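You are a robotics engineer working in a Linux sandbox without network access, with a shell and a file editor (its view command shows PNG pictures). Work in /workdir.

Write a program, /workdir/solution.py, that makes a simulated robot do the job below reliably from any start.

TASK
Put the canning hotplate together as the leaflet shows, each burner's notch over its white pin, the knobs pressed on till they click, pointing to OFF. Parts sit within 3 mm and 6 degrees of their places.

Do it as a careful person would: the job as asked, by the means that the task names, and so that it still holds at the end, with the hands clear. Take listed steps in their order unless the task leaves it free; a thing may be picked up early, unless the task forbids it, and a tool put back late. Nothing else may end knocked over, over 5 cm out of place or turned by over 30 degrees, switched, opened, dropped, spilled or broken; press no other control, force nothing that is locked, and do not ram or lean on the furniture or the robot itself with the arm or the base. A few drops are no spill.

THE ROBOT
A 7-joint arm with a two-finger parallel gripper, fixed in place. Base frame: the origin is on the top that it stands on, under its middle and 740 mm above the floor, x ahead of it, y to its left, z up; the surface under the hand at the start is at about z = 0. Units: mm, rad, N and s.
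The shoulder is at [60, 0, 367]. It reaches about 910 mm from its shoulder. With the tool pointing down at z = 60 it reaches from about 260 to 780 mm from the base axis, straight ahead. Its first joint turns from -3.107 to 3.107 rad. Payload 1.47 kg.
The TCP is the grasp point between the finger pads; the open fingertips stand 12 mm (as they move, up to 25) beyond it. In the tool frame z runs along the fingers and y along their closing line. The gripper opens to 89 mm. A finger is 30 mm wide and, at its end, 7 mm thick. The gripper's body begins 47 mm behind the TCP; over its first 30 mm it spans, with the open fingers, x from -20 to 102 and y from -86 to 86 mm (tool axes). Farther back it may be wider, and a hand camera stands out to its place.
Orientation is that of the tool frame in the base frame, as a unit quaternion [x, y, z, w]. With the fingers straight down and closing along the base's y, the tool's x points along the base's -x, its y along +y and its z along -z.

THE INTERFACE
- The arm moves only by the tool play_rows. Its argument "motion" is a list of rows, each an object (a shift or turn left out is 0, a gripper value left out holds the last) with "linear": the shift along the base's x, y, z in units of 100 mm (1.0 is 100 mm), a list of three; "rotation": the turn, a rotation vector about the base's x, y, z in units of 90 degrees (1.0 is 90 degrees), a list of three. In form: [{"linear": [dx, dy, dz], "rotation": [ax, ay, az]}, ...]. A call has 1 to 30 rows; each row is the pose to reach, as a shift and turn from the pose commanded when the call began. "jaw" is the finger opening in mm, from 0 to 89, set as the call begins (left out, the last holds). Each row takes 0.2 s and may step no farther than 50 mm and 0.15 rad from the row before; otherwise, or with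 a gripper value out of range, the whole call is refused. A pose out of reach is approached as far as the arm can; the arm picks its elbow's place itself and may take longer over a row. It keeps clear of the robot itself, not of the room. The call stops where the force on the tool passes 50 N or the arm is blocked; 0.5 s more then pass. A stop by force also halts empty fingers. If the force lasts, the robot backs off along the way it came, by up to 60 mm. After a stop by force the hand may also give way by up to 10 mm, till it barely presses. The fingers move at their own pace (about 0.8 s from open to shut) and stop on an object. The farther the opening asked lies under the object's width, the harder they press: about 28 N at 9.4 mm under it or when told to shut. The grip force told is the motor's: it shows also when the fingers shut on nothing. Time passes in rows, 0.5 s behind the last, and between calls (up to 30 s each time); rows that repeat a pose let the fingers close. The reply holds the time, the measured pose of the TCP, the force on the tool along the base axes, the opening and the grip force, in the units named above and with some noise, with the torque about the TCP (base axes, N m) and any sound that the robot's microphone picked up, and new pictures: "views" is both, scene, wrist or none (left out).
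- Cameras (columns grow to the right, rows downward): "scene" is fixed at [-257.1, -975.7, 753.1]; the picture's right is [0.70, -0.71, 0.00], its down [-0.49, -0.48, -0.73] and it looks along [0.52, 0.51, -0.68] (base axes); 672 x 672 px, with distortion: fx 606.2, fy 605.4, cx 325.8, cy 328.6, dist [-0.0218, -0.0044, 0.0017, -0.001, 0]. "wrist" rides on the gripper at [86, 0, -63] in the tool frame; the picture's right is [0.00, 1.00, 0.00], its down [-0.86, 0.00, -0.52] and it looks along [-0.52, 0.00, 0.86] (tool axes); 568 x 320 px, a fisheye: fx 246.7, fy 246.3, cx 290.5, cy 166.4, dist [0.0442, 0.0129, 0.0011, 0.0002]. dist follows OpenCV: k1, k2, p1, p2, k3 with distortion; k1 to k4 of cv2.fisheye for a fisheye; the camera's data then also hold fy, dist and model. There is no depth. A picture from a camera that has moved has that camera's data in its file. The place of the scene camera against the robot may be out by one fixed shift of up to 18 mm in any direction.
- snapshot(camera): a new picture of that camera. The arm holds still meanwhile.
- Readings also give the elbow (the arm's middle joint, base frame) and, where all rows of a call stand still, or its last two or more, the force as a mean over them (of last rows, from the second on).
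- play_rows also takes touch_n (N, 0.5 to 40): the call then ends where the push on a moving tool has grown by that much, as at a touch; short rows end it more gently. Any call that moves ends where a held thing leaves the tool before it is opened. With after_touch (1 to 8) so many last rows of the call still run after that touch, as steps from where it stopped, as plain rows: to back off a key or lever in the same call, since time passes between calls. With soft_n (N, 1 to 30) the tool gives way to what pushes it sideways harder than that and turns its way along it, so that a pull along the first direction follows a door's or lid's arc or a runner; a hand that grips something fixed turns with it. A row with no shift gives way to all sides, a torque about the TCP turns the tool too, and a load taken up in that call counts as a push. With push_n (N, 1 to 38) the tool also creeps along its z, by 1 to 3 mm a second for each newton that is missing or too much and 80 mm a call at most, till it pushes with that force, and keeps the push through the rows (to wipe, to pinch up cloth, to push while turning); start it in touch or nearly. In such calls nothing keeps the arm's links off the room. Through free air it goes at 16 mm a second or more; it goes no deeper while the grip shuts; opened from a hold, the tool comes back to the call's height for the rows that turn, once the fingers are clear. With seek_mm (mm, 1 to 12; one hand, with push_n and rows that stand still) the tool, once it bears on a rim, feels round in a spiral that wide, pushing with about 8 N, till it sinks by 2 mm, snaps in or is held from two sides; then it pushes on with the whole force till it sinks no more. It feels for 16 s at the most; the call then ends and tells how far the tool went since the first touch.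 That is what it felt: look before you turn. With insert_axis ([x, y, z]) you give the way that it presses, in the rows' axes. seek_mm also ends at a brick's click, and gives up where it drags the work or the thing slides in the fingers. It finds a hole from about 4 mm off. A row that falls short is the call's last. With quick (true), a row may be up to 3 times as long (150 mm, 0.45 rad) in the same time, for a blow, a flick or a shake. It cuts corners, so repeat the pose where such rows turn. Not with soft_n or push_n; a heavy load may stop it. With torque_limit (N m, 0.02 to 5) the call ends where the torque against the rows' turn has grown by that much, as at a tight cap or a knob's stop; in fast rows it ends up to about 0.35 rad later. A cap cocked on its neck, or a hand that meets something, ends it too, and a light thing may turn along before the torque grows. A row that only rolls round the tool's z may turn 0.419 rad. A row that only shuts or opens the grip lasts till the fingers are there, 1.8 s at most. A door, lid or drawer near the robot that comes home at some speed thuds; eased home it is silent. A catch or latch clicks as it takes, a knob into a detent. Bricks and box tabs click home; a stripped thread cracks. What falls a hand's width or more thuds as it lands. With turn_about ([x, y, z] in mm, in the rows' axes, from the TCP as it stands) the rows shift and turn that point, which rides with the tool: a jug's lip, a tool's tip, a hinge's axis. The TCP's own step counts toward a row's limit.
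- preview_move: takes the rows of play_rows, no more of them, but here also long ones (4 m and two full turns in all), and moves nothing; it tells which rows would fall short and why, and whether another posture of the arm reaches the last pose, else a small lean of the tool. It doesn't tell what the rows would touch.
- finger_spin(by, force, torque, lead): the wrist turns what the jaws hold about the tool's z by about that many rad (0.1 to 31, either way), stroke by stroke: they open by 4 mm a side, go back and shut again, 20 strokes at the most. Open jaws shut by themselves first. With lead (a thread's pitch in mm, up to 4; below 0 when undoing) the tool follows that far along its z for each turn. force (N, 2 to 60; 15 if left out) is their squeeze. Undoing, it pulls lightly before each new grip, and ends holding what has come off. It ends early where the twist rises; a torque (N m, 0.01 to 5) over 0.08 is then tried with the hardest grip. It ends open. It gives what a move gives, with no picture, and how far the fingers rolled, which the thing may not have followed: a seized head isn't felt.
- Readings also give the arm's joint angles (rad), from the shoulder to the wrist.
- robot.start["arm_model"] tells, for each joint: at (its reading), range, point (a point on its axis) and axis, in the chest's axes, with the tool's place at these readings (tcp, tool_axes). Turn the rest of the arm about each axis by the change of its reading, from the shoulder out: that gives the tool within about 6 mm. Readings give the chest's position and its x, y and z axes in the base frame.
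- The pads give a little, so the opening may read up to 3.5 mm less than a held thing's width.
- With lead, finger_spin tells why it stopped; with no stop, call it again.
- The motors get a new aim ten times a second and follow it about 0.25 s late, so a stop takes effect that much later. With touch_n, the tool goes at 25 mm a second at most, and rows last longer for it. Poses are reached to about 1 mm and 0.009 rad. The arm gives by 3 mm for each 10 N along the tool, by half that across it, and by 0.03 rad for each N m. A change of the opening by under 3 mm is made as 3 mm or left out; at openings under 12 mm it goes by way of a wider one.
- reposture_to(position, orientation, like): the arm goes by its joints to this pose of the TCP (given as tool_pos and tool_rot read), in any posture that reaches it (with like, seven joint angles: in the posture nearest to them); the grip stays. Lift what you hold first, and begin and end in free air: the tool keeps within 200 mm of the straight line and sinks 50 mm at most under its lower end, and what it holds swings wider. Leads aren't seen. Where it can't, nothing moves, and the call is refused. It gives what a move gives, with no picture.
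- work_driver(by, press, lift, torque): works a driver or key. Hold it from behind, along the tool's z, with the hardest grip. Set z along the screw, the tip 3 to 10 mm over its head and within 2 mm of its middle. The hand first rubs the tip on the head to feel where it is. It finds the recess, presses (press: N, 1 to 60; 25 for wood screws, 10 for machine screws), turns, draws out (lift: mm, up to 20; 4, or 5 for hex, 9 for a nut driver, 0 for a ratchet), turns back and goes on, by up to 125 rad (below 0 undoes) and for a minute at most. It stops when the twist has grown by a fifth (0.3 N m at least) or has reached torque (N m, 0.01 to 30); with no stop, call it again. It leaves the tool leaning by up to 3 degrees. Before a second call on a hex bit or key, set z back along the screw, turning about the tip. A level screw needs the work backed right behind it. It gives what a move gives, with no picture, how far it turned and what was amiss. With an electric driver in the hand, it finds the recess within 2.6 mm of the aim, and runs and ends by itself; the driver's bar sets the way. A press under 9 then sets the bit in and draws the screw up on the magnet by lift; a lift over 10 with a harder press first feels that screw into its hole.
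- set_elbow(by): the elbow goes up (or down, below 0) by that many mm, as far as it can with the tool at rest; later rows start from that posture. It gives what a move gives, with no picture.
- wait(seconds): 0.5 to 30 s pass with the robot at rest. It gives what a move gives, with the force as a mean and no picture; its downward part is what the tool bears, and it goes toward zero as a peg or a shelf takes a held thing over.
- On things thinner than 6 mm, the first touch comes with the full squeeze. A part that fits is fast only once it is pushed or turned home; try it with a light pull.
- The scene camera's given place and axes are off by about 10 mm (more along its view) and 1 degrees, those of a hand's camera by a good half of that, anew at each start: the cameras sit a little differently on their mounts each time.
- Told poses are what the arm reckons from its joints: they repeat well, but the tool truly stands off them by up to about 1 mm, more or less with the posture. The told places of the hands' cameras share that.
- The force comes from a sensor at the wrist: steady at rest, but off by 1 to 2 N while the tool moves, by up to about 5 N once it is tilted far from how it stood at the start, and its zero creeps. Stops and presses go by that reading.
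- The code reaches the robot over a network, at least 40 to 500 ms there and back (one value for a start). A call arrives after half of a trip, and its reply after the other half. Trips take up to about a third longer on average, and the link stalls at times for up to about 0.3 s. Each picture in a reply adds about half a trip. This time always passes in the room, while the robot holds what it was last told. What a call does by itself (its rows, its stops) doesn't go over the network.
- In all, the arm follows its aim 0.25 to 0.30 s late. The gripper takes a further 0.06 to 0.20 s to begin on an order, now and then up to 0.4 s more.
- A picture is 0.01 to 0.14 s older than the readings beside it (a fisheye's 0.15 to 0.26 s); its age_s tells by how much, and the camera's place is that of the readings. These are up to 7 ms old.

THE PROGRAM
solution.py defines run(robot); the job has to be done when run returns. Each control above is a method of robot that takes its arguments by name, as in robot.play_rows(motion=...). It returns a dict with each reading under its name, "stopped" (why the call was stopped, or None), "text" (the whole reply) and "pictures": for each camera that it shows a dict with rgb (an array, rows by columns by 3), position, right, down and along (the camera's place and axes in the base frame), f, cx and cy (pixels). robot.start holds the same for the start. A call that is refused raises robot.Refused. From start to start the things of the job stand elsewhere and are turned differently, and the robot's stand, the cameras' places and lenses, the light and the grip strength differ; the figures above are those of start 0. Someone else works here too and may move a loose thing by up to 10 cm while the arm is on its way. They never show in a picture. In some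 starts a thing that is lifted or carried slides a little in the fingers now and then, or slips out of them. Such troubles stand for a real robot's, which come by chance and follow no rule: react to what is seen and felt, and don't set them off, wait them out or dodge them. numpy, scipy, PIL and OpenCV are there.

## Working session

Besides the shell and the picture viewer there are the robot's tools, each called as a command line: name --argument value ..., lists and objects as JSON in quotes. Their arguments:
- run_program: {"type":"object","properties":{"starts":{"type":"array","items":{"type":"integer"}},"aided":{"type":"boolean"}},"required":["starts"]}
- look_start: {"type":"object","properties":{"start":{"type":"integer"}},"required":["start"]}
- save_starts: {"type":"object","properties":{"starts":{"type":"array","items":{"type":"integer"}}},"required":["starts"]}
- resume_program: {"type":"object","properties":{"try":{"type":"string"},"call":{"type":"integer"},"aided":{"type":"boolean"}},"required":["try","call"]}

Start 0 reads:
t: 0.0
tool_pos: [93.5, -415.7, 343.1]
tool_rot: [0.0, 1.0, 0.0, 0.0]
ft_force: [0.0, 0.0, 0.0]
wrist_torque: [0.0, 0.0, 0.0]
width: 88.8
grasp_force: 0.1
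joint angles: [-1.564, -0.185, 0.07, 2.192, 0.014, 1.134, 1.641]
elbow: [63.9, 1.9, 665.0]
chest position: [-0.1, 0.0, 367.0]
chest axes: [[1.0, -0.0002, 0.0], [0.0002, 1.0, 0.0], [0.0, 0.0, 1.0]]
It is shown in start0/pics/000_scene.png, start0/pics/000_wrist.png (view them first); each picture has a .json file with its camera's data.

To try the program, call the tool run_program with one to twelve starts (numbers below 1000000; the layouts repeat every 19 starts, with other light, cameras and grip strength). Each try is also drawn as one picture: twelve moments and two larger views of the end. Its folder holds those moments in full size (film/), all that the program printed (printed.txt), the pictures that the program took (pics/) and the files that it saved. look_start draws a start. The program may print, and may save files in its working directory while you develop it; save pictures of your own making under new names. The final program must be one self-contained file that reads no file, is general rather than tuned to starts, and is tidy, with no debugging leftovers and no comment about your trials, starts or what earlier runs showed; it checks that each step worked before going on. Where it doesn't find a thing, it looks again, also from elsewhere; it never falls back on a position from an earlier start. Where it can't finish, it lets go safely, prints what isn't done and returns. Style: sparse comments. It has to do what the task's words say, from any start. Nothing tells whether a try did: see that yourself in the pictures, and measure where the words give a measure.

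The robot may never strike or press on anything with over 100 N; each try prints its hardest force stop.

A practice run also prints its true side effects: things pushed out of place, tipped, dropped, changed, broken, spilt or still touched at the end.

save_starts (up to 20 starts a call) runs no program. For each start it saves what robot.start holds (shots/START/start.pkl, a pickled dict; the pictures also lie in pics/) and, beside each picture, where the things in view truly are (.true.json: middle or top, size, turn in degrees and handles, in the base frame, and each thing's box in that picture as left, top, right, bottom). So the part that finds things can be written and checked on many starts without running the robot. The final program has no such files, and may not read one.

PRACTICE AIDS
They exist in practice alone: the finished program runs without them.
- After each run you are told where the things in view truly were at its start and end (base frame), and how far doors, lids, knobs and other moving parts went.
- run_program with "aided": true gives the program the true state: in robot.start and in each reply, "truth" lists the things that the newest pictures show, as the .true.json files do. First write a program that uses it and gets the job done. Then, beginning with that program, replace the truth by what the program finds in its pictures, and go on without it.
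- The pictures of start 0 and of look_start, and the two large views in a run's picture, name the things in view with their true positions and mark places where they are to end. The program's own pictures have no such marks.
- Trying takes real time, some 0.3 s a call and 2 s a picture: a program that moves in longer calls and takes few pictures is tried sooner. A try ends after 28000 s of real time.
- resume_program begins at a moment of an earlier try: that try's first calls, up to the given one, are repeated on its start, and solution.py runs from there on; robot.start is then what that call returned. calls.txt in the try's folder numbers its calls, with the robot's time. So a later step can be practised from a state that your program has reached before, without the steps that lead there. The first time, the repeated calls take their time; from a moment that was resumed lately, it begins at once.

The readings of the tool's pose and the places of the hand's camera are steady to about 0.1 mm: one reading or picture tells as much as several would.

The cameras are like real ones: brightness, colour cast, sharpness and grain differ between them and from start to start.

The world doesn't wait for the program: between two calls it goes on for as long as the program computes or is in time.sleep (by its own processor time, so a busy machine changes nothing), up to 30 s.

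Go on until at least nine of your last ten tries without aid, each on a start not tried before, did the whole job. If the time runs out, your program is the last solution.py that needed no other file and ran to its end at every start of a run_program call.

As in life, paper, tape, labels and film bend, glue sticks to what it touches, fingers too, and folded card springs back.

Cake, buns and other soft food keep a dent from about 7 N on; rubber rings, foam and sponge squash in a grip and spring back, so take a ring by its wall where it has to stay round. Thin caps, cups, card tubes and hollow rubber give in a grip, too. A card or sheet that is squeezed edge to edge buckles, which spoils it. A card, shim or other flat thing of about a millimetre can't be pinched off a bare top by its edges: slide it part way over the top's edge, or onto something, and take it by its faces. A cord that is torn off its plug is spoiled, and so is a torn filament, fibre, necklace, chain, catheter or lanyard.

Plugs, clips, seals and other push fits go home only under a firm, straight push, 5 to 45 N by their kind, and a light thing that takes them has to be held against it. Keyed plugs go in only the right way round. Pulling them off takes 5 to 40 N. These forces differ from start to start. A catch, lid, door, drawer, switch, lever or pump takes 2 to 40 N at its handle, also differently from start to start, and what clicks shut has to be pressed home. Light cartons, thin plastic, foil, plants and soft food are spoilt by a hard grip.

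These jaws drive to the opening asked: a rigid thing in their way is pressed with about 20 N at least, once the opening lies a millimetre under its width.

```bash
cd /workdir; ls -laR . | head -50; cat start0/pics/*.json; nproc; python3 -c "import cv2, scipy, numpy; print(cv2.__version__, scipy.__version__, numpy.__version__)"
```

```text
.:
total 16
drwxr-xr-x  4 agent agent 4096 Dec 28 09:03 .
drwxr-xr-x 22 root  root  4096 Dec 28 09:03 ..
drwxr-xr-x  2 agent agent 4096 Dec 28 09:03 pics
drwxr-xr-x  3 agent agent 4096 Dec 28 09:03 start0

./pics:
total 8
drwxr-xr-x 2 agent agent 4096 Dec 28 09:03 .
drwxr-xr-x 4 agent agent 4096 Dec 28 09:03 ..

./start0:
total 12
drwxr-xr-x 3 agent agent 4096 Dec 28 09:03 .
drwxr-xr-x 4 agent agent 4096 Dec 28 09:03 ..
drwxr-xr-x 2 agent agent 4096 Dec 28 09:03 pics

./start0/pics:
total 1020
drwxr-xr-x 2 agent agent   4096 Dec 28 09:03 .
drwxr-xr-x 3 agent agent   4096 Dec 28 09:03 ..
-rw-r--r-- 1 agent agent    275 Jan  1  1970 000_scene.json
-rw-r--r-- 1 agent agent 728645 Jan  1  1970 000_scene.png
-rw-r--r-- 1 agent agent    268 Jan  1  1970 000_wrist.json
-rw-r--r-- 1 agent agent 297862 Jan  1  1970 000_wrist.png
{"position": [-257.1, -975.7, 753.1], "right": [0.7007, -0.7135, 0.0], "down": [-0.4864, -0.4776, -0.7317], "along": [0.522, 0.5127, -0.6817], "f": 606.2, "cx": 325.8, "cy": 328.6, "fy": 605.4, "dist": [-0.0218, -0.0044, 0.0017, -0.001, 0], "model": "radial", "age_s": 0.089}{"position": [7.2, -415.1, 406.3], "right": [0.0014, 1.0, -0.0005], "down": [0.8564, -0.0009, 0.5163], "along": [0.5163, -0.0011, -0.8564], "f": 246.7, "cx": 290.5, "cy": 166.4, "fy": 246.3, "dist": [0.0442, 0.0129, 0.0011, 0.0002], "model": "fisheye", "age_s": 0.163}2
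4.12.0 1.16.1 2.3.5
```

View /workdir/start0/pics/000_scene.png

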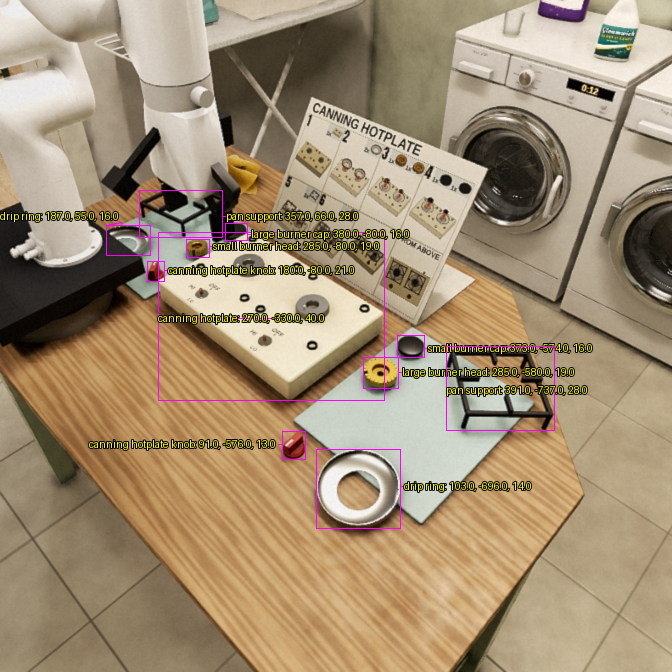

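View /workdir/start0/pics/000_wrist.png

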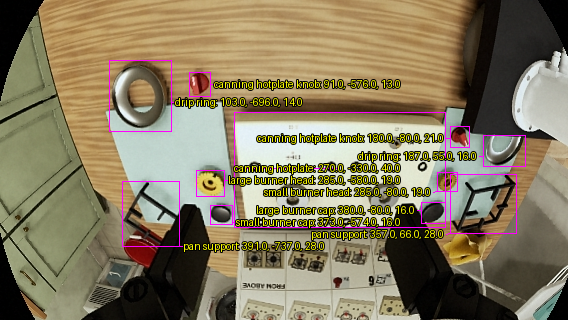

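save_starts --starts '[0,1,2,3,4,5,6,7,8,9,10,11,12,13,14,15,16,17,18]'

```text
shots/0: start.pkl, pics/000_scene.true.json, pics/000_wrist.true.json
shots/1: start.pkl, pics/000_scene.true.json, pics/000_wrist.true.json
shots/2: start.pkl, pics/000_scene.true.json, pics/000_wrist.true.json
shots/3: start.pkl, pics/000_scene.true.json, pics/000_wrist.true.json
shots/4: start.pkl, pics/000_scene.true.json, pics/000_wrist.true.json
shots/5: start.pkl, pics/000_scene.true.json, pics/000_wrist.true.json
shots/6: start.pkl, pics/000_scene.true.json, pics/000_wrist.true.json
shots/7: start.pkl, pics/000_scene.true.json, pics/000_wrist.true.json
shots/8: start.pkl, pics/000_scene.true.json, pics/000_wrist.true.json
shots/9: start.pkl, pics/000_scene.true.json, pics/000_wrist.true.json
shots/10: start.pkl, pics/000_scene.true.json, pics/000_wrist.true.json
shots/11: start.pkl, pics/000_scene.true.json, pics/000_wrist.true.json
shots/12: start.pkl, pics/000_scene.true.json, pics/000_wrist.true.json
shots/13: start.pkl, pics/000_scene.true.json, pics/000_wrist.true.json
shots/14: start.pkl, pics/000_scene.true.json, pics/000_wrist.true.json
shots/15: start.pkl, pics/000_scene.true.json, pics/000_wrist.true.json
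shots/16: start.pkl, pics/000_scene.true.json, pics/000_wrist.true.json
shots/17: start.pkl, pics/000_scene.true.json, pics/000_wrist.true.json
shots/18: start.pkl, pics/000_scene.true.json, pics/000_wrist.true.json
```

```bash
cd /workdir; ls -R shots/0; cat shots/0/pics/000_scene.true.json; echo; cat shots/0/pics/000_wrist.true.json; python3 -c "
import pickle
d=pickle.load(open('shots/0/start.pkl','rb'))
for k,v in d.items():
    if k=='pictures':
        for c,p in v.items():
            print(c,{a:(b if a!='rgb' else b.shape) for a,b in p.items()})
    else: print(k,v)
"
```

```text
shots/0:
pics
start.pkl

shots/0/pics:
000_scene.json
000_scene.png
000_scene.true.json
000_wrist.json
000_wrist.png
000_wrist.true.json
{"time_s": 0.0, "things": [{"name": "canning hotplate", "centre": [270.0, -330.0, 40.0], "size": [360.0, 250.0, 79.0], "yaw": -90.0, "tilt": 0, "foot_top_z": [0.0, 79.0], "box": [158, 232, 384, 400]}, {"name": "drip ring", "centre": [187.0, 55.0, 16.0], "size": [116.0, 116.0, 16.0], "yaw": -90.0, "tilt": 0, "foot_top_z": [8.0, 24.0], "box": [106, 225, 150, 255]}, {"name": "large burner head", "centre": [285.0, -580.0, 19.0], "size": [55.0, 56.0, 22.0], "yaw": -125.0, "tilt": 0, "foot_top_z": [8.0, 30.0], "box": [363, 357, 398, 388]}, {"name": "large burner cap", "centre": [380.0, -80.0, 16.0], "size": [58.0, 58.0, 16.0], "yaw": -90.0, "tilt": 0, "foot_top_z": [8.0, 24.0], "box": [225, 223, 247, 240]}, {"name": "pan support", "centre": [357.0, 66.0, 28.0], "size": [137.0, 137.0, 48.0], "yaw": 8.0, "tilt": 4, "foot_top_z": [0.0, 56.0], "box": [139, 190, 222, 237]}, {"name": "drip ring", "centre": [103.0, -696.0, 14.0], "size": [116.0, 116.0, 16.0], "yaw": -112.0, "tilt": 6, "foot_top_z": [-3.0, 30.0], "box": [316, 449, 400, 528]}, {"name": "small burner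 head", "centre": [285.0, -80.0, 19.0], "size": [44.0, 44.0, 22.0], "yaw": -55.0, "tilt": 0, "foot_top_z": [8.0, 30.0], "box": [186, 239, 209, 257]}, {"name": "small burner cap", "centre": [373.0, -574.0, 16.0], "size": [46.0, 46.0, 16.0], "yaw": -105.0, "tilt": 0, "foot_top_z": [8.0, 24.0], "box": [397, 335, 424, 357]}, {"name": "pan support", "centre": [391.0, -737.0, 28.0], "size": [137.0, 137.0, 48.0], "yaw": 136.0, "tilt": 4, "foot_top_z": [0.0, 56.0], "box": [446, 346, 554, 430]}, {"name": "canning hotplate knob", "centre": [180.0, -80.0, 21.0], "size": [34.0, 34.0, 26.0], "yaw": -50.0, "tilt": 0, "foot_top_z": [8.0, 34.0], "box": [147, 261, 164, 281]}, {"name": "canning hotplate knob", "centre": [91.0, -576.0, 13.0], "size": [34.0, 34.0, 26.0], "yaw": 93.0, "tilt": 0, "foot_top_z": [0.0, 26.0], "box": [282, 431, 305, 459]}]}
{"time_s": 0.0, "things": [{"name": "canning hotplate", "centre": [270.0, -330.0, 40.0], "size": [360.0, 250.0, 79.0], "yaw": -90.0, "tilt": 0, "foot_top_z": [0.0, 79.0], "box": [234, 112, 445, 227]}, {"name": "drip ring", "centre": [187.0, 55.0, 16.0], "size": [116.0, 116.0, 16.0], "yaw": -90.0, "tilt": 0, "foot_top_z": [8.0, 24.0], "box": [483, 135, 525, 166]}, {"name": "large burner head", "centre": [285.0, -580.0, 19.0], "size": [55.0, 56.0, 22.0], "yaw": -125.0, "tilt": 0, "foot_top_z": [8.0, 30.0], "box": [196, 170, 224, 196]}, {"name": "large burner cap", "centre": [380.0, -80.0, 16.0], "size": [58.0, 58.0, 16.0], "yaw": -90.0, "tilt": 0, "foot_top_z": [8.0, 24.0], "box": [421, 202, 445, 223]}, {"name": "pan support", "centre": [357.0, 66.0, 28.0], "size": [137.0, 137.0, 48.0], "yaw": 8.0, "tilt": 4, "foot_top_z": [0.0, 56.0], "box": [450, 174, 516, 233]}, {"name": "drip ring", "centre": [103.0, -696.0, 14.0], "size": [116.0, 116.0, 16.0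], "yaw": -112.0, "tilt": 6, "foot_top_z": [-3.0, 30.0], "box": [109, 60, 171, 131]}, {"name": "small burner head", "centre": [285.0, -80.0, 19.0], "size": [44.0, 44.0, 22.0], "yaw": -55.0, "tilt": 0, "foot_top_z": [8.0, 30.0], "box": [437, 172, 457, 191]}, {"name": "small burner cap", "centre": [373.0, -574.0, 16.0], "size": [46.0, 46.0, 16.0], "yaw": -105.0, "tilt": 0, "foot_top_z": [8.0, 24.0], "box": [210, 205, 232, 224]}, {"name": "pan support", "centre": [391.0, -737.0, 28.0], "size": [137.0, 137.0, 48.0], "yaw": 136.0, "tilt": 4, "foot_top_z": [0.0, 56.0], "box": [122, 181, 179, 246]}, {"name": "canning hotplate knob", "centre": [180.0, -80.0, 21.0], "size": [34.0, 34.0, 26.0], "yaw": -50.0, "tilt": 0, "foot_top_z": [8.0, 34.0], "box": [450, 126, 469, 147]}, {"name": "canning hotplate knob", "centre": [91.0, -576.0, 13.0], "size": [34.0, 34.0, 26.0], "yaw": 93.0, "tilt": 0, "foot_top_z": [0.0, 26.0], "box": [189, 72, 210, 96]}]}stopped None
text t: 0.0
tool_pos: [93.5, -415.7, 343.1]
tool_rot: [0.0, 1.0, 0.0, 0.0]
ft_force: [0.0, 0.0, 0.0]
wrist_torque: [0.0, 0.0, 0.0]
width: 88.8
grasp_force: 0.1
joint angles: [-1.564, -0.185, 0.07, 2.192, 0.014, 1.134, 1.641]
elbow: [63.9, 1.9, 665.0]
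chest position: [-0.1, 0.0, 367.0]
chest axes: [[1.0, -0.0002, 0.0], [0.0002, 1.0, 0.0], [0.0, 0.0, 1.0]]
t 0.0
tool_pos [93.5, -415.7, 343.1]
tool_rot [0.0, 1.0, 0.0, 0.0]
ft_force [0.0, 0.0, 0.0]
wrist_torque [0.0, 0.0, 0.0]
width 88.8
grasp_force 0.1
joint angles [-1.564, -0.185, 0.07, 2.192, 0.014, 1.134, 1.641]
elbow [63.9, 1.9, 665.0]
chest position [-0.1, 0.0, 367.0]
chest axes [[1.0, -0.0002, 0.0], [0.0002, 1.0, 0.0], [0.0, 0.0, 1.0]]
scene {'position': array([-257.1, -975.7,  753.1]), 'right': array([ 0.7007, -0.7135,  0.    ]), 'down': array([-0.4864, -0.4776, -0.7317]), 'along': array([ 0.522 ,  0.5127, -0.6817]), 'f': 606.2, 'cx': 325.8, 'cy': 328.6, 'fy': 605.4, 'dist': array([-0.0218, -0.0044,  0.0017, -0.001 ,  0.    ]), 'model': 'radial', 'age_s': 0.089, 'rgb': (672, 672, 3)}
wrist {'position': array([   7.2, -415.1,  406.3]), 'right': array([ 1.4e-03,  1.0e+00, -5.0e-04]), 'down': array([ 0.8564, -0.0009,  0.5163]), 'along': array([ 0.5163, -0.0011, -0.8564]), 'f': 246.7, 'cx': 290.5, 'cy': 166.4, 'fy': 246.3, 'dist': array([0.0442, 0.0129, 0.0011, 0.0002]), 'model': 'fisheye', 'age_s': 0.163, 'rgb': (320, 568, 3)}
arm_model {'at': [-1.56416, -0.185, 0.06946, 2.19196, 0.01396, 1.13464, 1.64009], 'range': [[-3.05433, 3.05433], [-2.02458, 2.05949], [-3.05433, 3.05433], [-0.05236, 3.15905], [-3.05433, 3.05433], [-1.65806, 3.10669], [-3.05433, 3.05433]], 'point': [[60.0, 0.0, 0.0], [60.0, 0.0, 0.0], [59.6, 53.9, 288.0], [63.6, 2.4, 297.7], [88.3, -339.8, 223.1], [88.3, -339.8, 223.1], [93.6, -415.6, 126.1]], 'axis': [[0.0, 0.0, 1.0], [1.0, 0.0066, 0.0], [-0.0012, 0.1839, 0.9829], [0.9971, 0.0748, -0.0128], [0.0624, -0.9041, -0.4228], [0.9976, 0.0689, -0.0001], [-0.0001, 0.0003, -1.0]], 'slides': [False, False, False, False, False, False, False], 'tcp': [93.5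, -415.6, -23.7], 'tool_axes': [[-1.0, 0.0003, 0.0001], [0.0003, 1.0, 0.0003], [-0.0001, 0.0003, -1.0]]}
```

```bash
cd /workdir; mkdir -p dev; cat > dev/mont.py <<'E'
import pickle, numpy as np, cv2
ims=[];ws=[]
for s in range(19):
    d=pickle.load(open(f'shots/{s}/start.pkl','rb'))
    a=d['pictures']['scene']['rgb'][:,:,::-1].copy(); cv2.putText(a,str(s),(10,40),0,1.3,(0,0,255),3); ims.append(a)
    a=d['pictures']['wrist']['rgb'][:,:,::-1].copy(); cv2.putText(a,str(s),(10,40),0,1.3,(0,0,255),3); ws.append(a)
    print(s,d['tool_pos'],d['tool_rot'],d['joint angles'],d['pictures']['scene']['position'],d['pictures']['scene']['rgb'].shape,d['pictures']['wrist']['rgb'].shape,d['pictures']['wrist']['f'],d['pictures']['wrist']['model'])
for k in range(0,19,6):
    l=ims[k:k+6]
    while len(l)<6: l.append(np.zeros_like(l[0]))
    cv2.imwrite(f'dev/m{k}.png',np.vstack([np.hstack(l[:3]),np.hstack(l[3:])]))
while len(ws)<21: ws.append(np.zeros_like(ws[0]))
cv2.imwrite('dev/w0.png',np.vstack([np.hstack(ws[i:i+3]) for i in range(0,12,3)]))
cv2.imwrite('dev/w1.png',np.vstack([np.hstack(ws[i:i+3]) for i in range(12,21,3)]))
E
python3 dev/mont.py
python3 - <<'E'
import json
for s in range(19):
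    t={}
    th=json.load(open(f'/workdir/shots/{s}/pics/000_scene.true.json'))['things']
    th2=json.load(open(f'/workdir/shots/{s}/pics/000_wrist.true.json'))['things']
    seen=set()
    print('==',s,len(th),len(th2))
    for x in th+th2:
        k=(x['name'],tuple(x['centre']))
        if k in seen: continue
        seen.add(k)
        if s<5 or x['name']=='canning hotplate' or x['tilt']>8: print('  ',x['name'],x['centre'],x['size'],x['yaw'],x['tilt'],x['foot_top_z'])
E
```

```text
0 [93.5, -415.7, 343.1] [0.0, 1.0, 0.0, 0.0] [-1.564, -0.185, 0.07, 2.192, 0.014, 1.134, 1.641] [-257.1 -975.7  753.1] (672, 672, 3) (320, 568, 3) 246.7 fisheye
1 [381.7, -276.0, 362.7] [0.001, 1.0, 0.0, 0.0] [-0.478, -0.178, -0.215, 2.124, -0.04, 1.192, 2.468] [ -23.9 -567.4 1081.4] (672, 672, 3) (320, 568, 3) 246.7 fisheye
2 [473.6, -247.0, 278.1] [0.001, 1.0, 0.0, 0.0] [-0.894, 0.098, 0.367, 2.079, -0.044, 0.972, 2.637] [ -30.8 -443.7 1101.1] (672, 672, 3) (320, 568, 3) 246.7 fisheye
3 [42.1, -525.5, 289.3] [0.0, 1.0, -0.001, 0.0] [-1.501, 0.218, -0.11, 1.881, 0.028, 1.04, 1.518] [ -158.4 -1080.2   654.1] (672, 672, 3) (320, 568, 3) 246.7 fisheye
4 [274.2, 345.8, 311.2] [0.002, 1.0, 0.0, 0.001] [0.916, -0.192, 0.096, 2.293, 0.019, 1.038, -2.138] [  33.3 -667.6  744.9] (672, 672, 3) (320, 568, 3) 246.7 fisheye
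5 [431.1, -168.1, 309.0] [0.0, 1.0, 0.0, 0.0] [-0.761, -0.195, 0.319, 2.293, 0.072, 1.035, 2.658] [-219.3 -547.4 1376.8] (672, 672, 3) (320, 568, 3) 246.7 fisheye
6 [111.5, -446.7, 282.1] [0.0, 1.0, 0.0, 0.0] [-1.464, -0.016, 0.009, 2.194, 0.0, 0.962, 1.684] [ -335.8 -1288.9  1460.1] (672, 672, 3) (320, 568, 3) 246.7 fisheye
7 [397.8, -236.6, 359.7] [0.0, 1.0, 0.0, 0.0] [-0.74, -0.213, 0.119, 2.169, 0.026, 1.183, 2.506] [ -53.6 -602.8 1076. ] (672, 672, 3) (320, 568, 3) 246.7 fisheye
8 [247.5, -422.2, 290.5] [0.0, 1.0, 0.0, 0.0] [-1.136, 0.014, -0.017, 2.135, 0.0, 0.993, 1.99] [ -371.9 -1628.2  1212.5] (672, 672, 3) (320, 568, 3) 246.7 fisheye
9 [296.9, -231.9, 284.0] [0.0, 1.0, -0.001, 0.001] [-0.866, -0.428, 0.087, 2.583, 0.042, 0.983, 2.33] [-288.2 -856.1  771.6] (672, 672, 3) (320, 568, 3) 246.7 fisheye
10 [-37.7, -427.3, 285.9] [-0.001, 1.0, 0.001, 0.0] [-1.82, -0.054, 0.026, 2.225, 0.002, 0.972, 1.344] [ -115.8 -1004.6   870.9] (672, 672, 3) (320, 568, 3) 246.7 fisheye
11 [376.4, -372.6, 301.8] [0.001, 1.0, 0.0, 0.0] [-0.831, 0.089, -0.037, 2.011, 0.003, 1.042, 2.272] [-175.4 -617.9 1380.9] (672, 672, 3) (320, 568, 3) 246.7 fisheye
12 [327.6, -166.2, 303.6] [0.001, 1.0, 0.0, 0.0] [-0.937, -0.548, 0.346, 2.585, 0.201, 1.086, 2.41] [ -219.2 -1125.3   969.4] (672, 672, 3) (320, 568, 3) 246.7 fisheye
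13 [446.9, -120.3, 312.6] [-0.002, 1.0, 0.0, -0.001] [-1.841, -0.922, 1.213, 2.224, 0.852, 1.424, 2.147] [ -26.9 -475.9 1129.6] (672, 672, 3) (320, 568, 3) 246.7 fisheye
14 [442.6, -135.6, 323.2] [-0.001, 1.0, 0.0, 0.0] [-1.864, -0.883, 1.194, 2.206, 0.813, 1.422, 2.136] [ -83.1 -309.9 1127.9] (672, 672, 3) (320, 568, 3) 246.7 fisheye
15 [415.1, -323.5, 318.5] [0.001, 1.0, 0.0, 0.0] [-0.644, 0.045, -0.096, 2.012, 0.005, 1.084, 2.4] [ -79.9 -428.  1152.3] (672, 672, 3) (320, 568, 3) 246.7 fisheye
16 [461.1, -42.9, 295.0] [0.0, 1.0, 0.0, 0.0] [1.449, 1.04, -1.908, 2.25, 0.958, 1.475, 2.278] [ -34.  -320.3 1165.2] (672, 672, 3) (320, 568, 3) 246.7 fisheye
17 [287.3, -358.7, 335.7] [0.0, 1.0, 0.0, 0.0] [-1.073, -0.154, 0.065, 2.182, 0.01, 1.114, 2.126] [ -285.3 -1149.6  1094.7] (672, 672, 3) (320, 568, 3) 246.7 fisheye
18 [88.3, -494.2, 302.5] [0.0, 1.0, 0.0, 0.0] [-1.477, 0.106, -0.038, 1.984, 0.005, 1.049, 1.625] [ -899.7 -1882.6  1361.8] (672, 672, 3) (320, 568, 3) 246.7 fisheye
== 0 11 11
   canning hotplate [270.0, -330.0, 40.0] [360.0, 250.0, 79.0] -90.0 0 [0.0, 79.0]
   drip ring [187.0, 55.0, 16.0] [116.0, 116.0, 16.0] -90.0 0 [8.0, 24.0]
   large burner head [285.0, -580.0, 19.0] [55.0, 56.0, 22.0] -125.0 0 [8.0, 30.0]
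   large burner cap [380.0, -80.0, 16.0] [58.0, 58.0, 16.0] -90.0 0 [8.0, 24.0]
   pan support [357.0, 66.0, 28.0] [137.0, 137.0, 48.0] 8.0 4 [0.0, 56.0]
   drip ring [103.0, -696.0, 14.0] [116.0, 116.0, 16.0] -112.0 6 [-3.0, 30.0]
   small burner head [285.0, -80.0, 19.0] [44.0, 44.0, 22.0] -55.0 0 [8.0, 30.0]
   small burner cap [373.0, -574.0, 16.0] [46.0, 46.0, 16.0] -105.0 0 [8.0, 24.0]
   pan support [391.0, -737.0, 28.0] [137.0, 137.0, 48.0] 136.0 4 [0.0, 56.0]
   canning hotplate knob [180.0, -80.0, 21.0] [34.0, 34.0, 26.0] -50.0 0 [8.0, 34.0]
   canning hotplate knob [91.0, -576.0, 13.0] [34.0, 34.0, 26.0] 93.0 0 [0.0, 26.0]
== 1 12 12
   canning hotplate [270.0, -330.0, 40.0] [360.0, 250.0, 79.0] -90.0 0 [0.0, 79.0]
   drip ring [187.0, 55.0, 16.0] [116.0, 116.0, 16.0] -90.0 0 [8.0, 24.0]
   large burner head [285.0, -580.0, 19.0] [55.0, 56.0, 22.0] -125.0 0 [8.0, 30.0]
   large burner cap [380.0, -80.0, 16.0] [58.0, 58.0, 16.0] -90.0 0 [8.0, 24.0]
   pan support [397.0, 98.0, 28.0] [137.0, 137.0, 48.0] -3.0 3 [0.0, 56.0]
   drip ring [162.0, -759.0, 16.0] [116.0, 116.0, 16.0] -69.0 0 [8.0, 24.0]
   small burner head [291.0, -22.0, 19.0] [44.0, 44.0, 22.0] 31.0 0 [8.0, 30.0]
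   small burner cap [383.0, -593.0, 16.0] [46.0, 46.0, 16.0] 11.0 0 [8.0, 24.0]
   pan support [348.0, -713.0, 32.0] [137.0, 137.0, 48.0] -90.0 0 [8.0, 56.0]
   canning hotplate knob [180.0, -80.0, 21.0] [34.0, 34.0, 26.0] -50.0 0 [8.0, 34.0]
   canning hotplate knob [117.0, -587.0, 19.0] [34.0, 34.0, 26.0] 14.0 25 [-1.0, 39.0]
   canning hotplate leaflet [530.0, -330.0, 133.0] [420.0, 193.0, 265.0] -90.0 0 [0.0, 265.0]
== 2 13 13
   canning hotplate [286.0, -334.0, 40.0] [360.0, 250.0, 79.0] -92.0 0 [0.0, 79.0]
   drip ring [187.0, 55.0, 16.0] [116.0, 116.0, 16.0] -90.0 0 [8.0, 24.0]
   large burner head [285.0, -580.0, 19.0] [55.0, 56.0, 22.0] -125.0 0 [8.0, 30.0]
   large burner cap [380.0, -80.0, 16.0] [58.0, 58.0, 16.0] -90.0 0 [8.0, 24.0]
   pan support [436.0, 89.0, 28.0] [137.0, 137.0, 48.0] -146.0 4 [0.0, 56.0]
   drip ring [159.0, -761.0, 16.0] [116.0, 116.0, 16.0] 27.0 0 [8.0, 24.0]
   small burner head [287.0, -104.0, 19.0] [44.0, 44.0, 22.0] 36.0 0 [8.0, 30.0]
   small burner cap [380.0, -580.0, 16.0] [46.0, 46.0, 16.0] -90.0 0 [8.0, 24.0]
   pan support [348.0, -713.0, 32.0] [137.0, 137.0, 48.0] -90.0 0 [8.0, 56.0]
   canning hotplate knob [180.0, -80.0, 21.0] [34.0, 34.0, 26.0] -50.0 0 [8.0, 34.0]
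   canning hotplate knob [138.0, -562.0, 21.0] [34.0, 34.0, 26.0] 4.0 0 [8.0, 34.0]
   canning hotplate leaflet [530.0, -330.0, 133.0] [420.0, 193.0, 265.0] -90.0 0 [0.0, 265.0]
   burner board [275.0, 5.0, 4.0] [255.0, 300.0, 8.0] -90.0 0 [0.0, 8.0]
== 3 12 12
   canning hotplate [283.0, -337.0, 40.0] [360.0, 250.0, 79.0] -88.0 0 [0.0, 79.0]
   drip ring [187.0, 55.0, 16.0] [116.0, 116.0, 16.0] -90.0 0 [8.0, 24.0]
   large burner head [285.0, -580.0, 19.0] [55.0, 56.0, 22.0] -125.0 0 [8.0, 30.0]
   large burner cap [380.0, -80.0, 16.0] [58.0, 58.0, 16.0] -90.0 0 [8.0, 24.0]
   pan support [371.0, 93.0, 28.0] [137.0, 137.0, 48.0] 56.0 4 [0.0, 56.0]
   drip ring [183.0, -770.0, 16.0] [116.0, 116.0, 16.0] -62.0 0 [8.0, 24.0]
   small burner head [282.0, -100.0, 19.0] [44.0, 44.0, 22.0] -139.0 0 [8.0, 30.0]
   small burner cap [372.0, -598.0, 16.0] [46.0, 46.0, 16.0] -144.0 0 [8.0, 24.0]
   pan support [383.0, -726.0, 28.0] [137.0, 137.0, 48.0] -102.0 4 [0.0, 56.0]
   canning hotplate knob [180.0, -80.0, 21.0] [34.0, 34.0, 26.0] -50.0 0 [8.0, 34.0]
   canning hotplate knob [175.0, -588.0, 21.0] [34.0, 34.0, 26.0] 17.0 0 [8.0, 34.0]
   second burner board [275.0, -665.0, 4.0] [255.0, 300.0, 8.0] -90.0 0 [0.0, 8.0]
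== 4 13 13
   canning hotplate [320.0, 120.0, 40.0] [360.0, 250.0, 79.0] -90.0 0 [0.0, 79.0]
   drip ring [237.0, 505.0, 16.0] [116.0, 116.0, 16.0] -90.0 0 [8.0, 24.0]
   large burner head [349.0, -133.0, 19.0] [55.0, 56.0, 22.0] 167.0 0 [8.0, 30.0]
   large burner cap [424.0, 387.0, 16.0] [58.0, 58.0, 16.0] 131.0 0 [8.0, 24.0]
   pan support [460.0, 567.0, 28.0] [137.0, 137.0, 48.0] 175.0 3 [0.0, 56.0]
   drip ring [189.0, -281.0, 16.0] [116.0, 116.0, 16.0] -30.0 0 [8.0, 24.0]
   small burner head [337.0, 425.0, 19.0] [44.0, 44.0, 22.0] -180.0 0 [8.0, 30.0]
   small burner cap [451.0, -138.0, 16.0] [46.0, 46.0, 16.0] -125.0 0 [8.0, 24.0]
   pan support [460.0, -284.0, 28.0] [137.0, 137.0, 48.0] 49.0 4 [0.0, 56.0]
   canning hotplate knob [230.0, 370.0, 21.0] [34.0, 34.0, 26.0] -50.0 0 [8.0, 34.0]
   canning hotplate knob [244.0, -118.0, 21.0] [34.0, 34.0, 26.0] -110.0 0 [8.0, 34.0]
   burner board [325.0, 455.0, 4.0] [255.0, 300.0, 8.0] -90.0 0 [0.0, 8.0]
   canning hotplate leaflet [580.0, 120.0, 133.0] [420.0, 193.0, 265.0] -90.0 0 [0.0, 265.0]
== 5 14 14
   canning hotplate [270.0, -330.0, 40.0] [360.0, 250.0, 79.0] -90.0 0 [0.0, 79.0]Traceback (most recent call last):
  File "<stdin>", line 12, in <module>
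KeyError: 'tilt'
```

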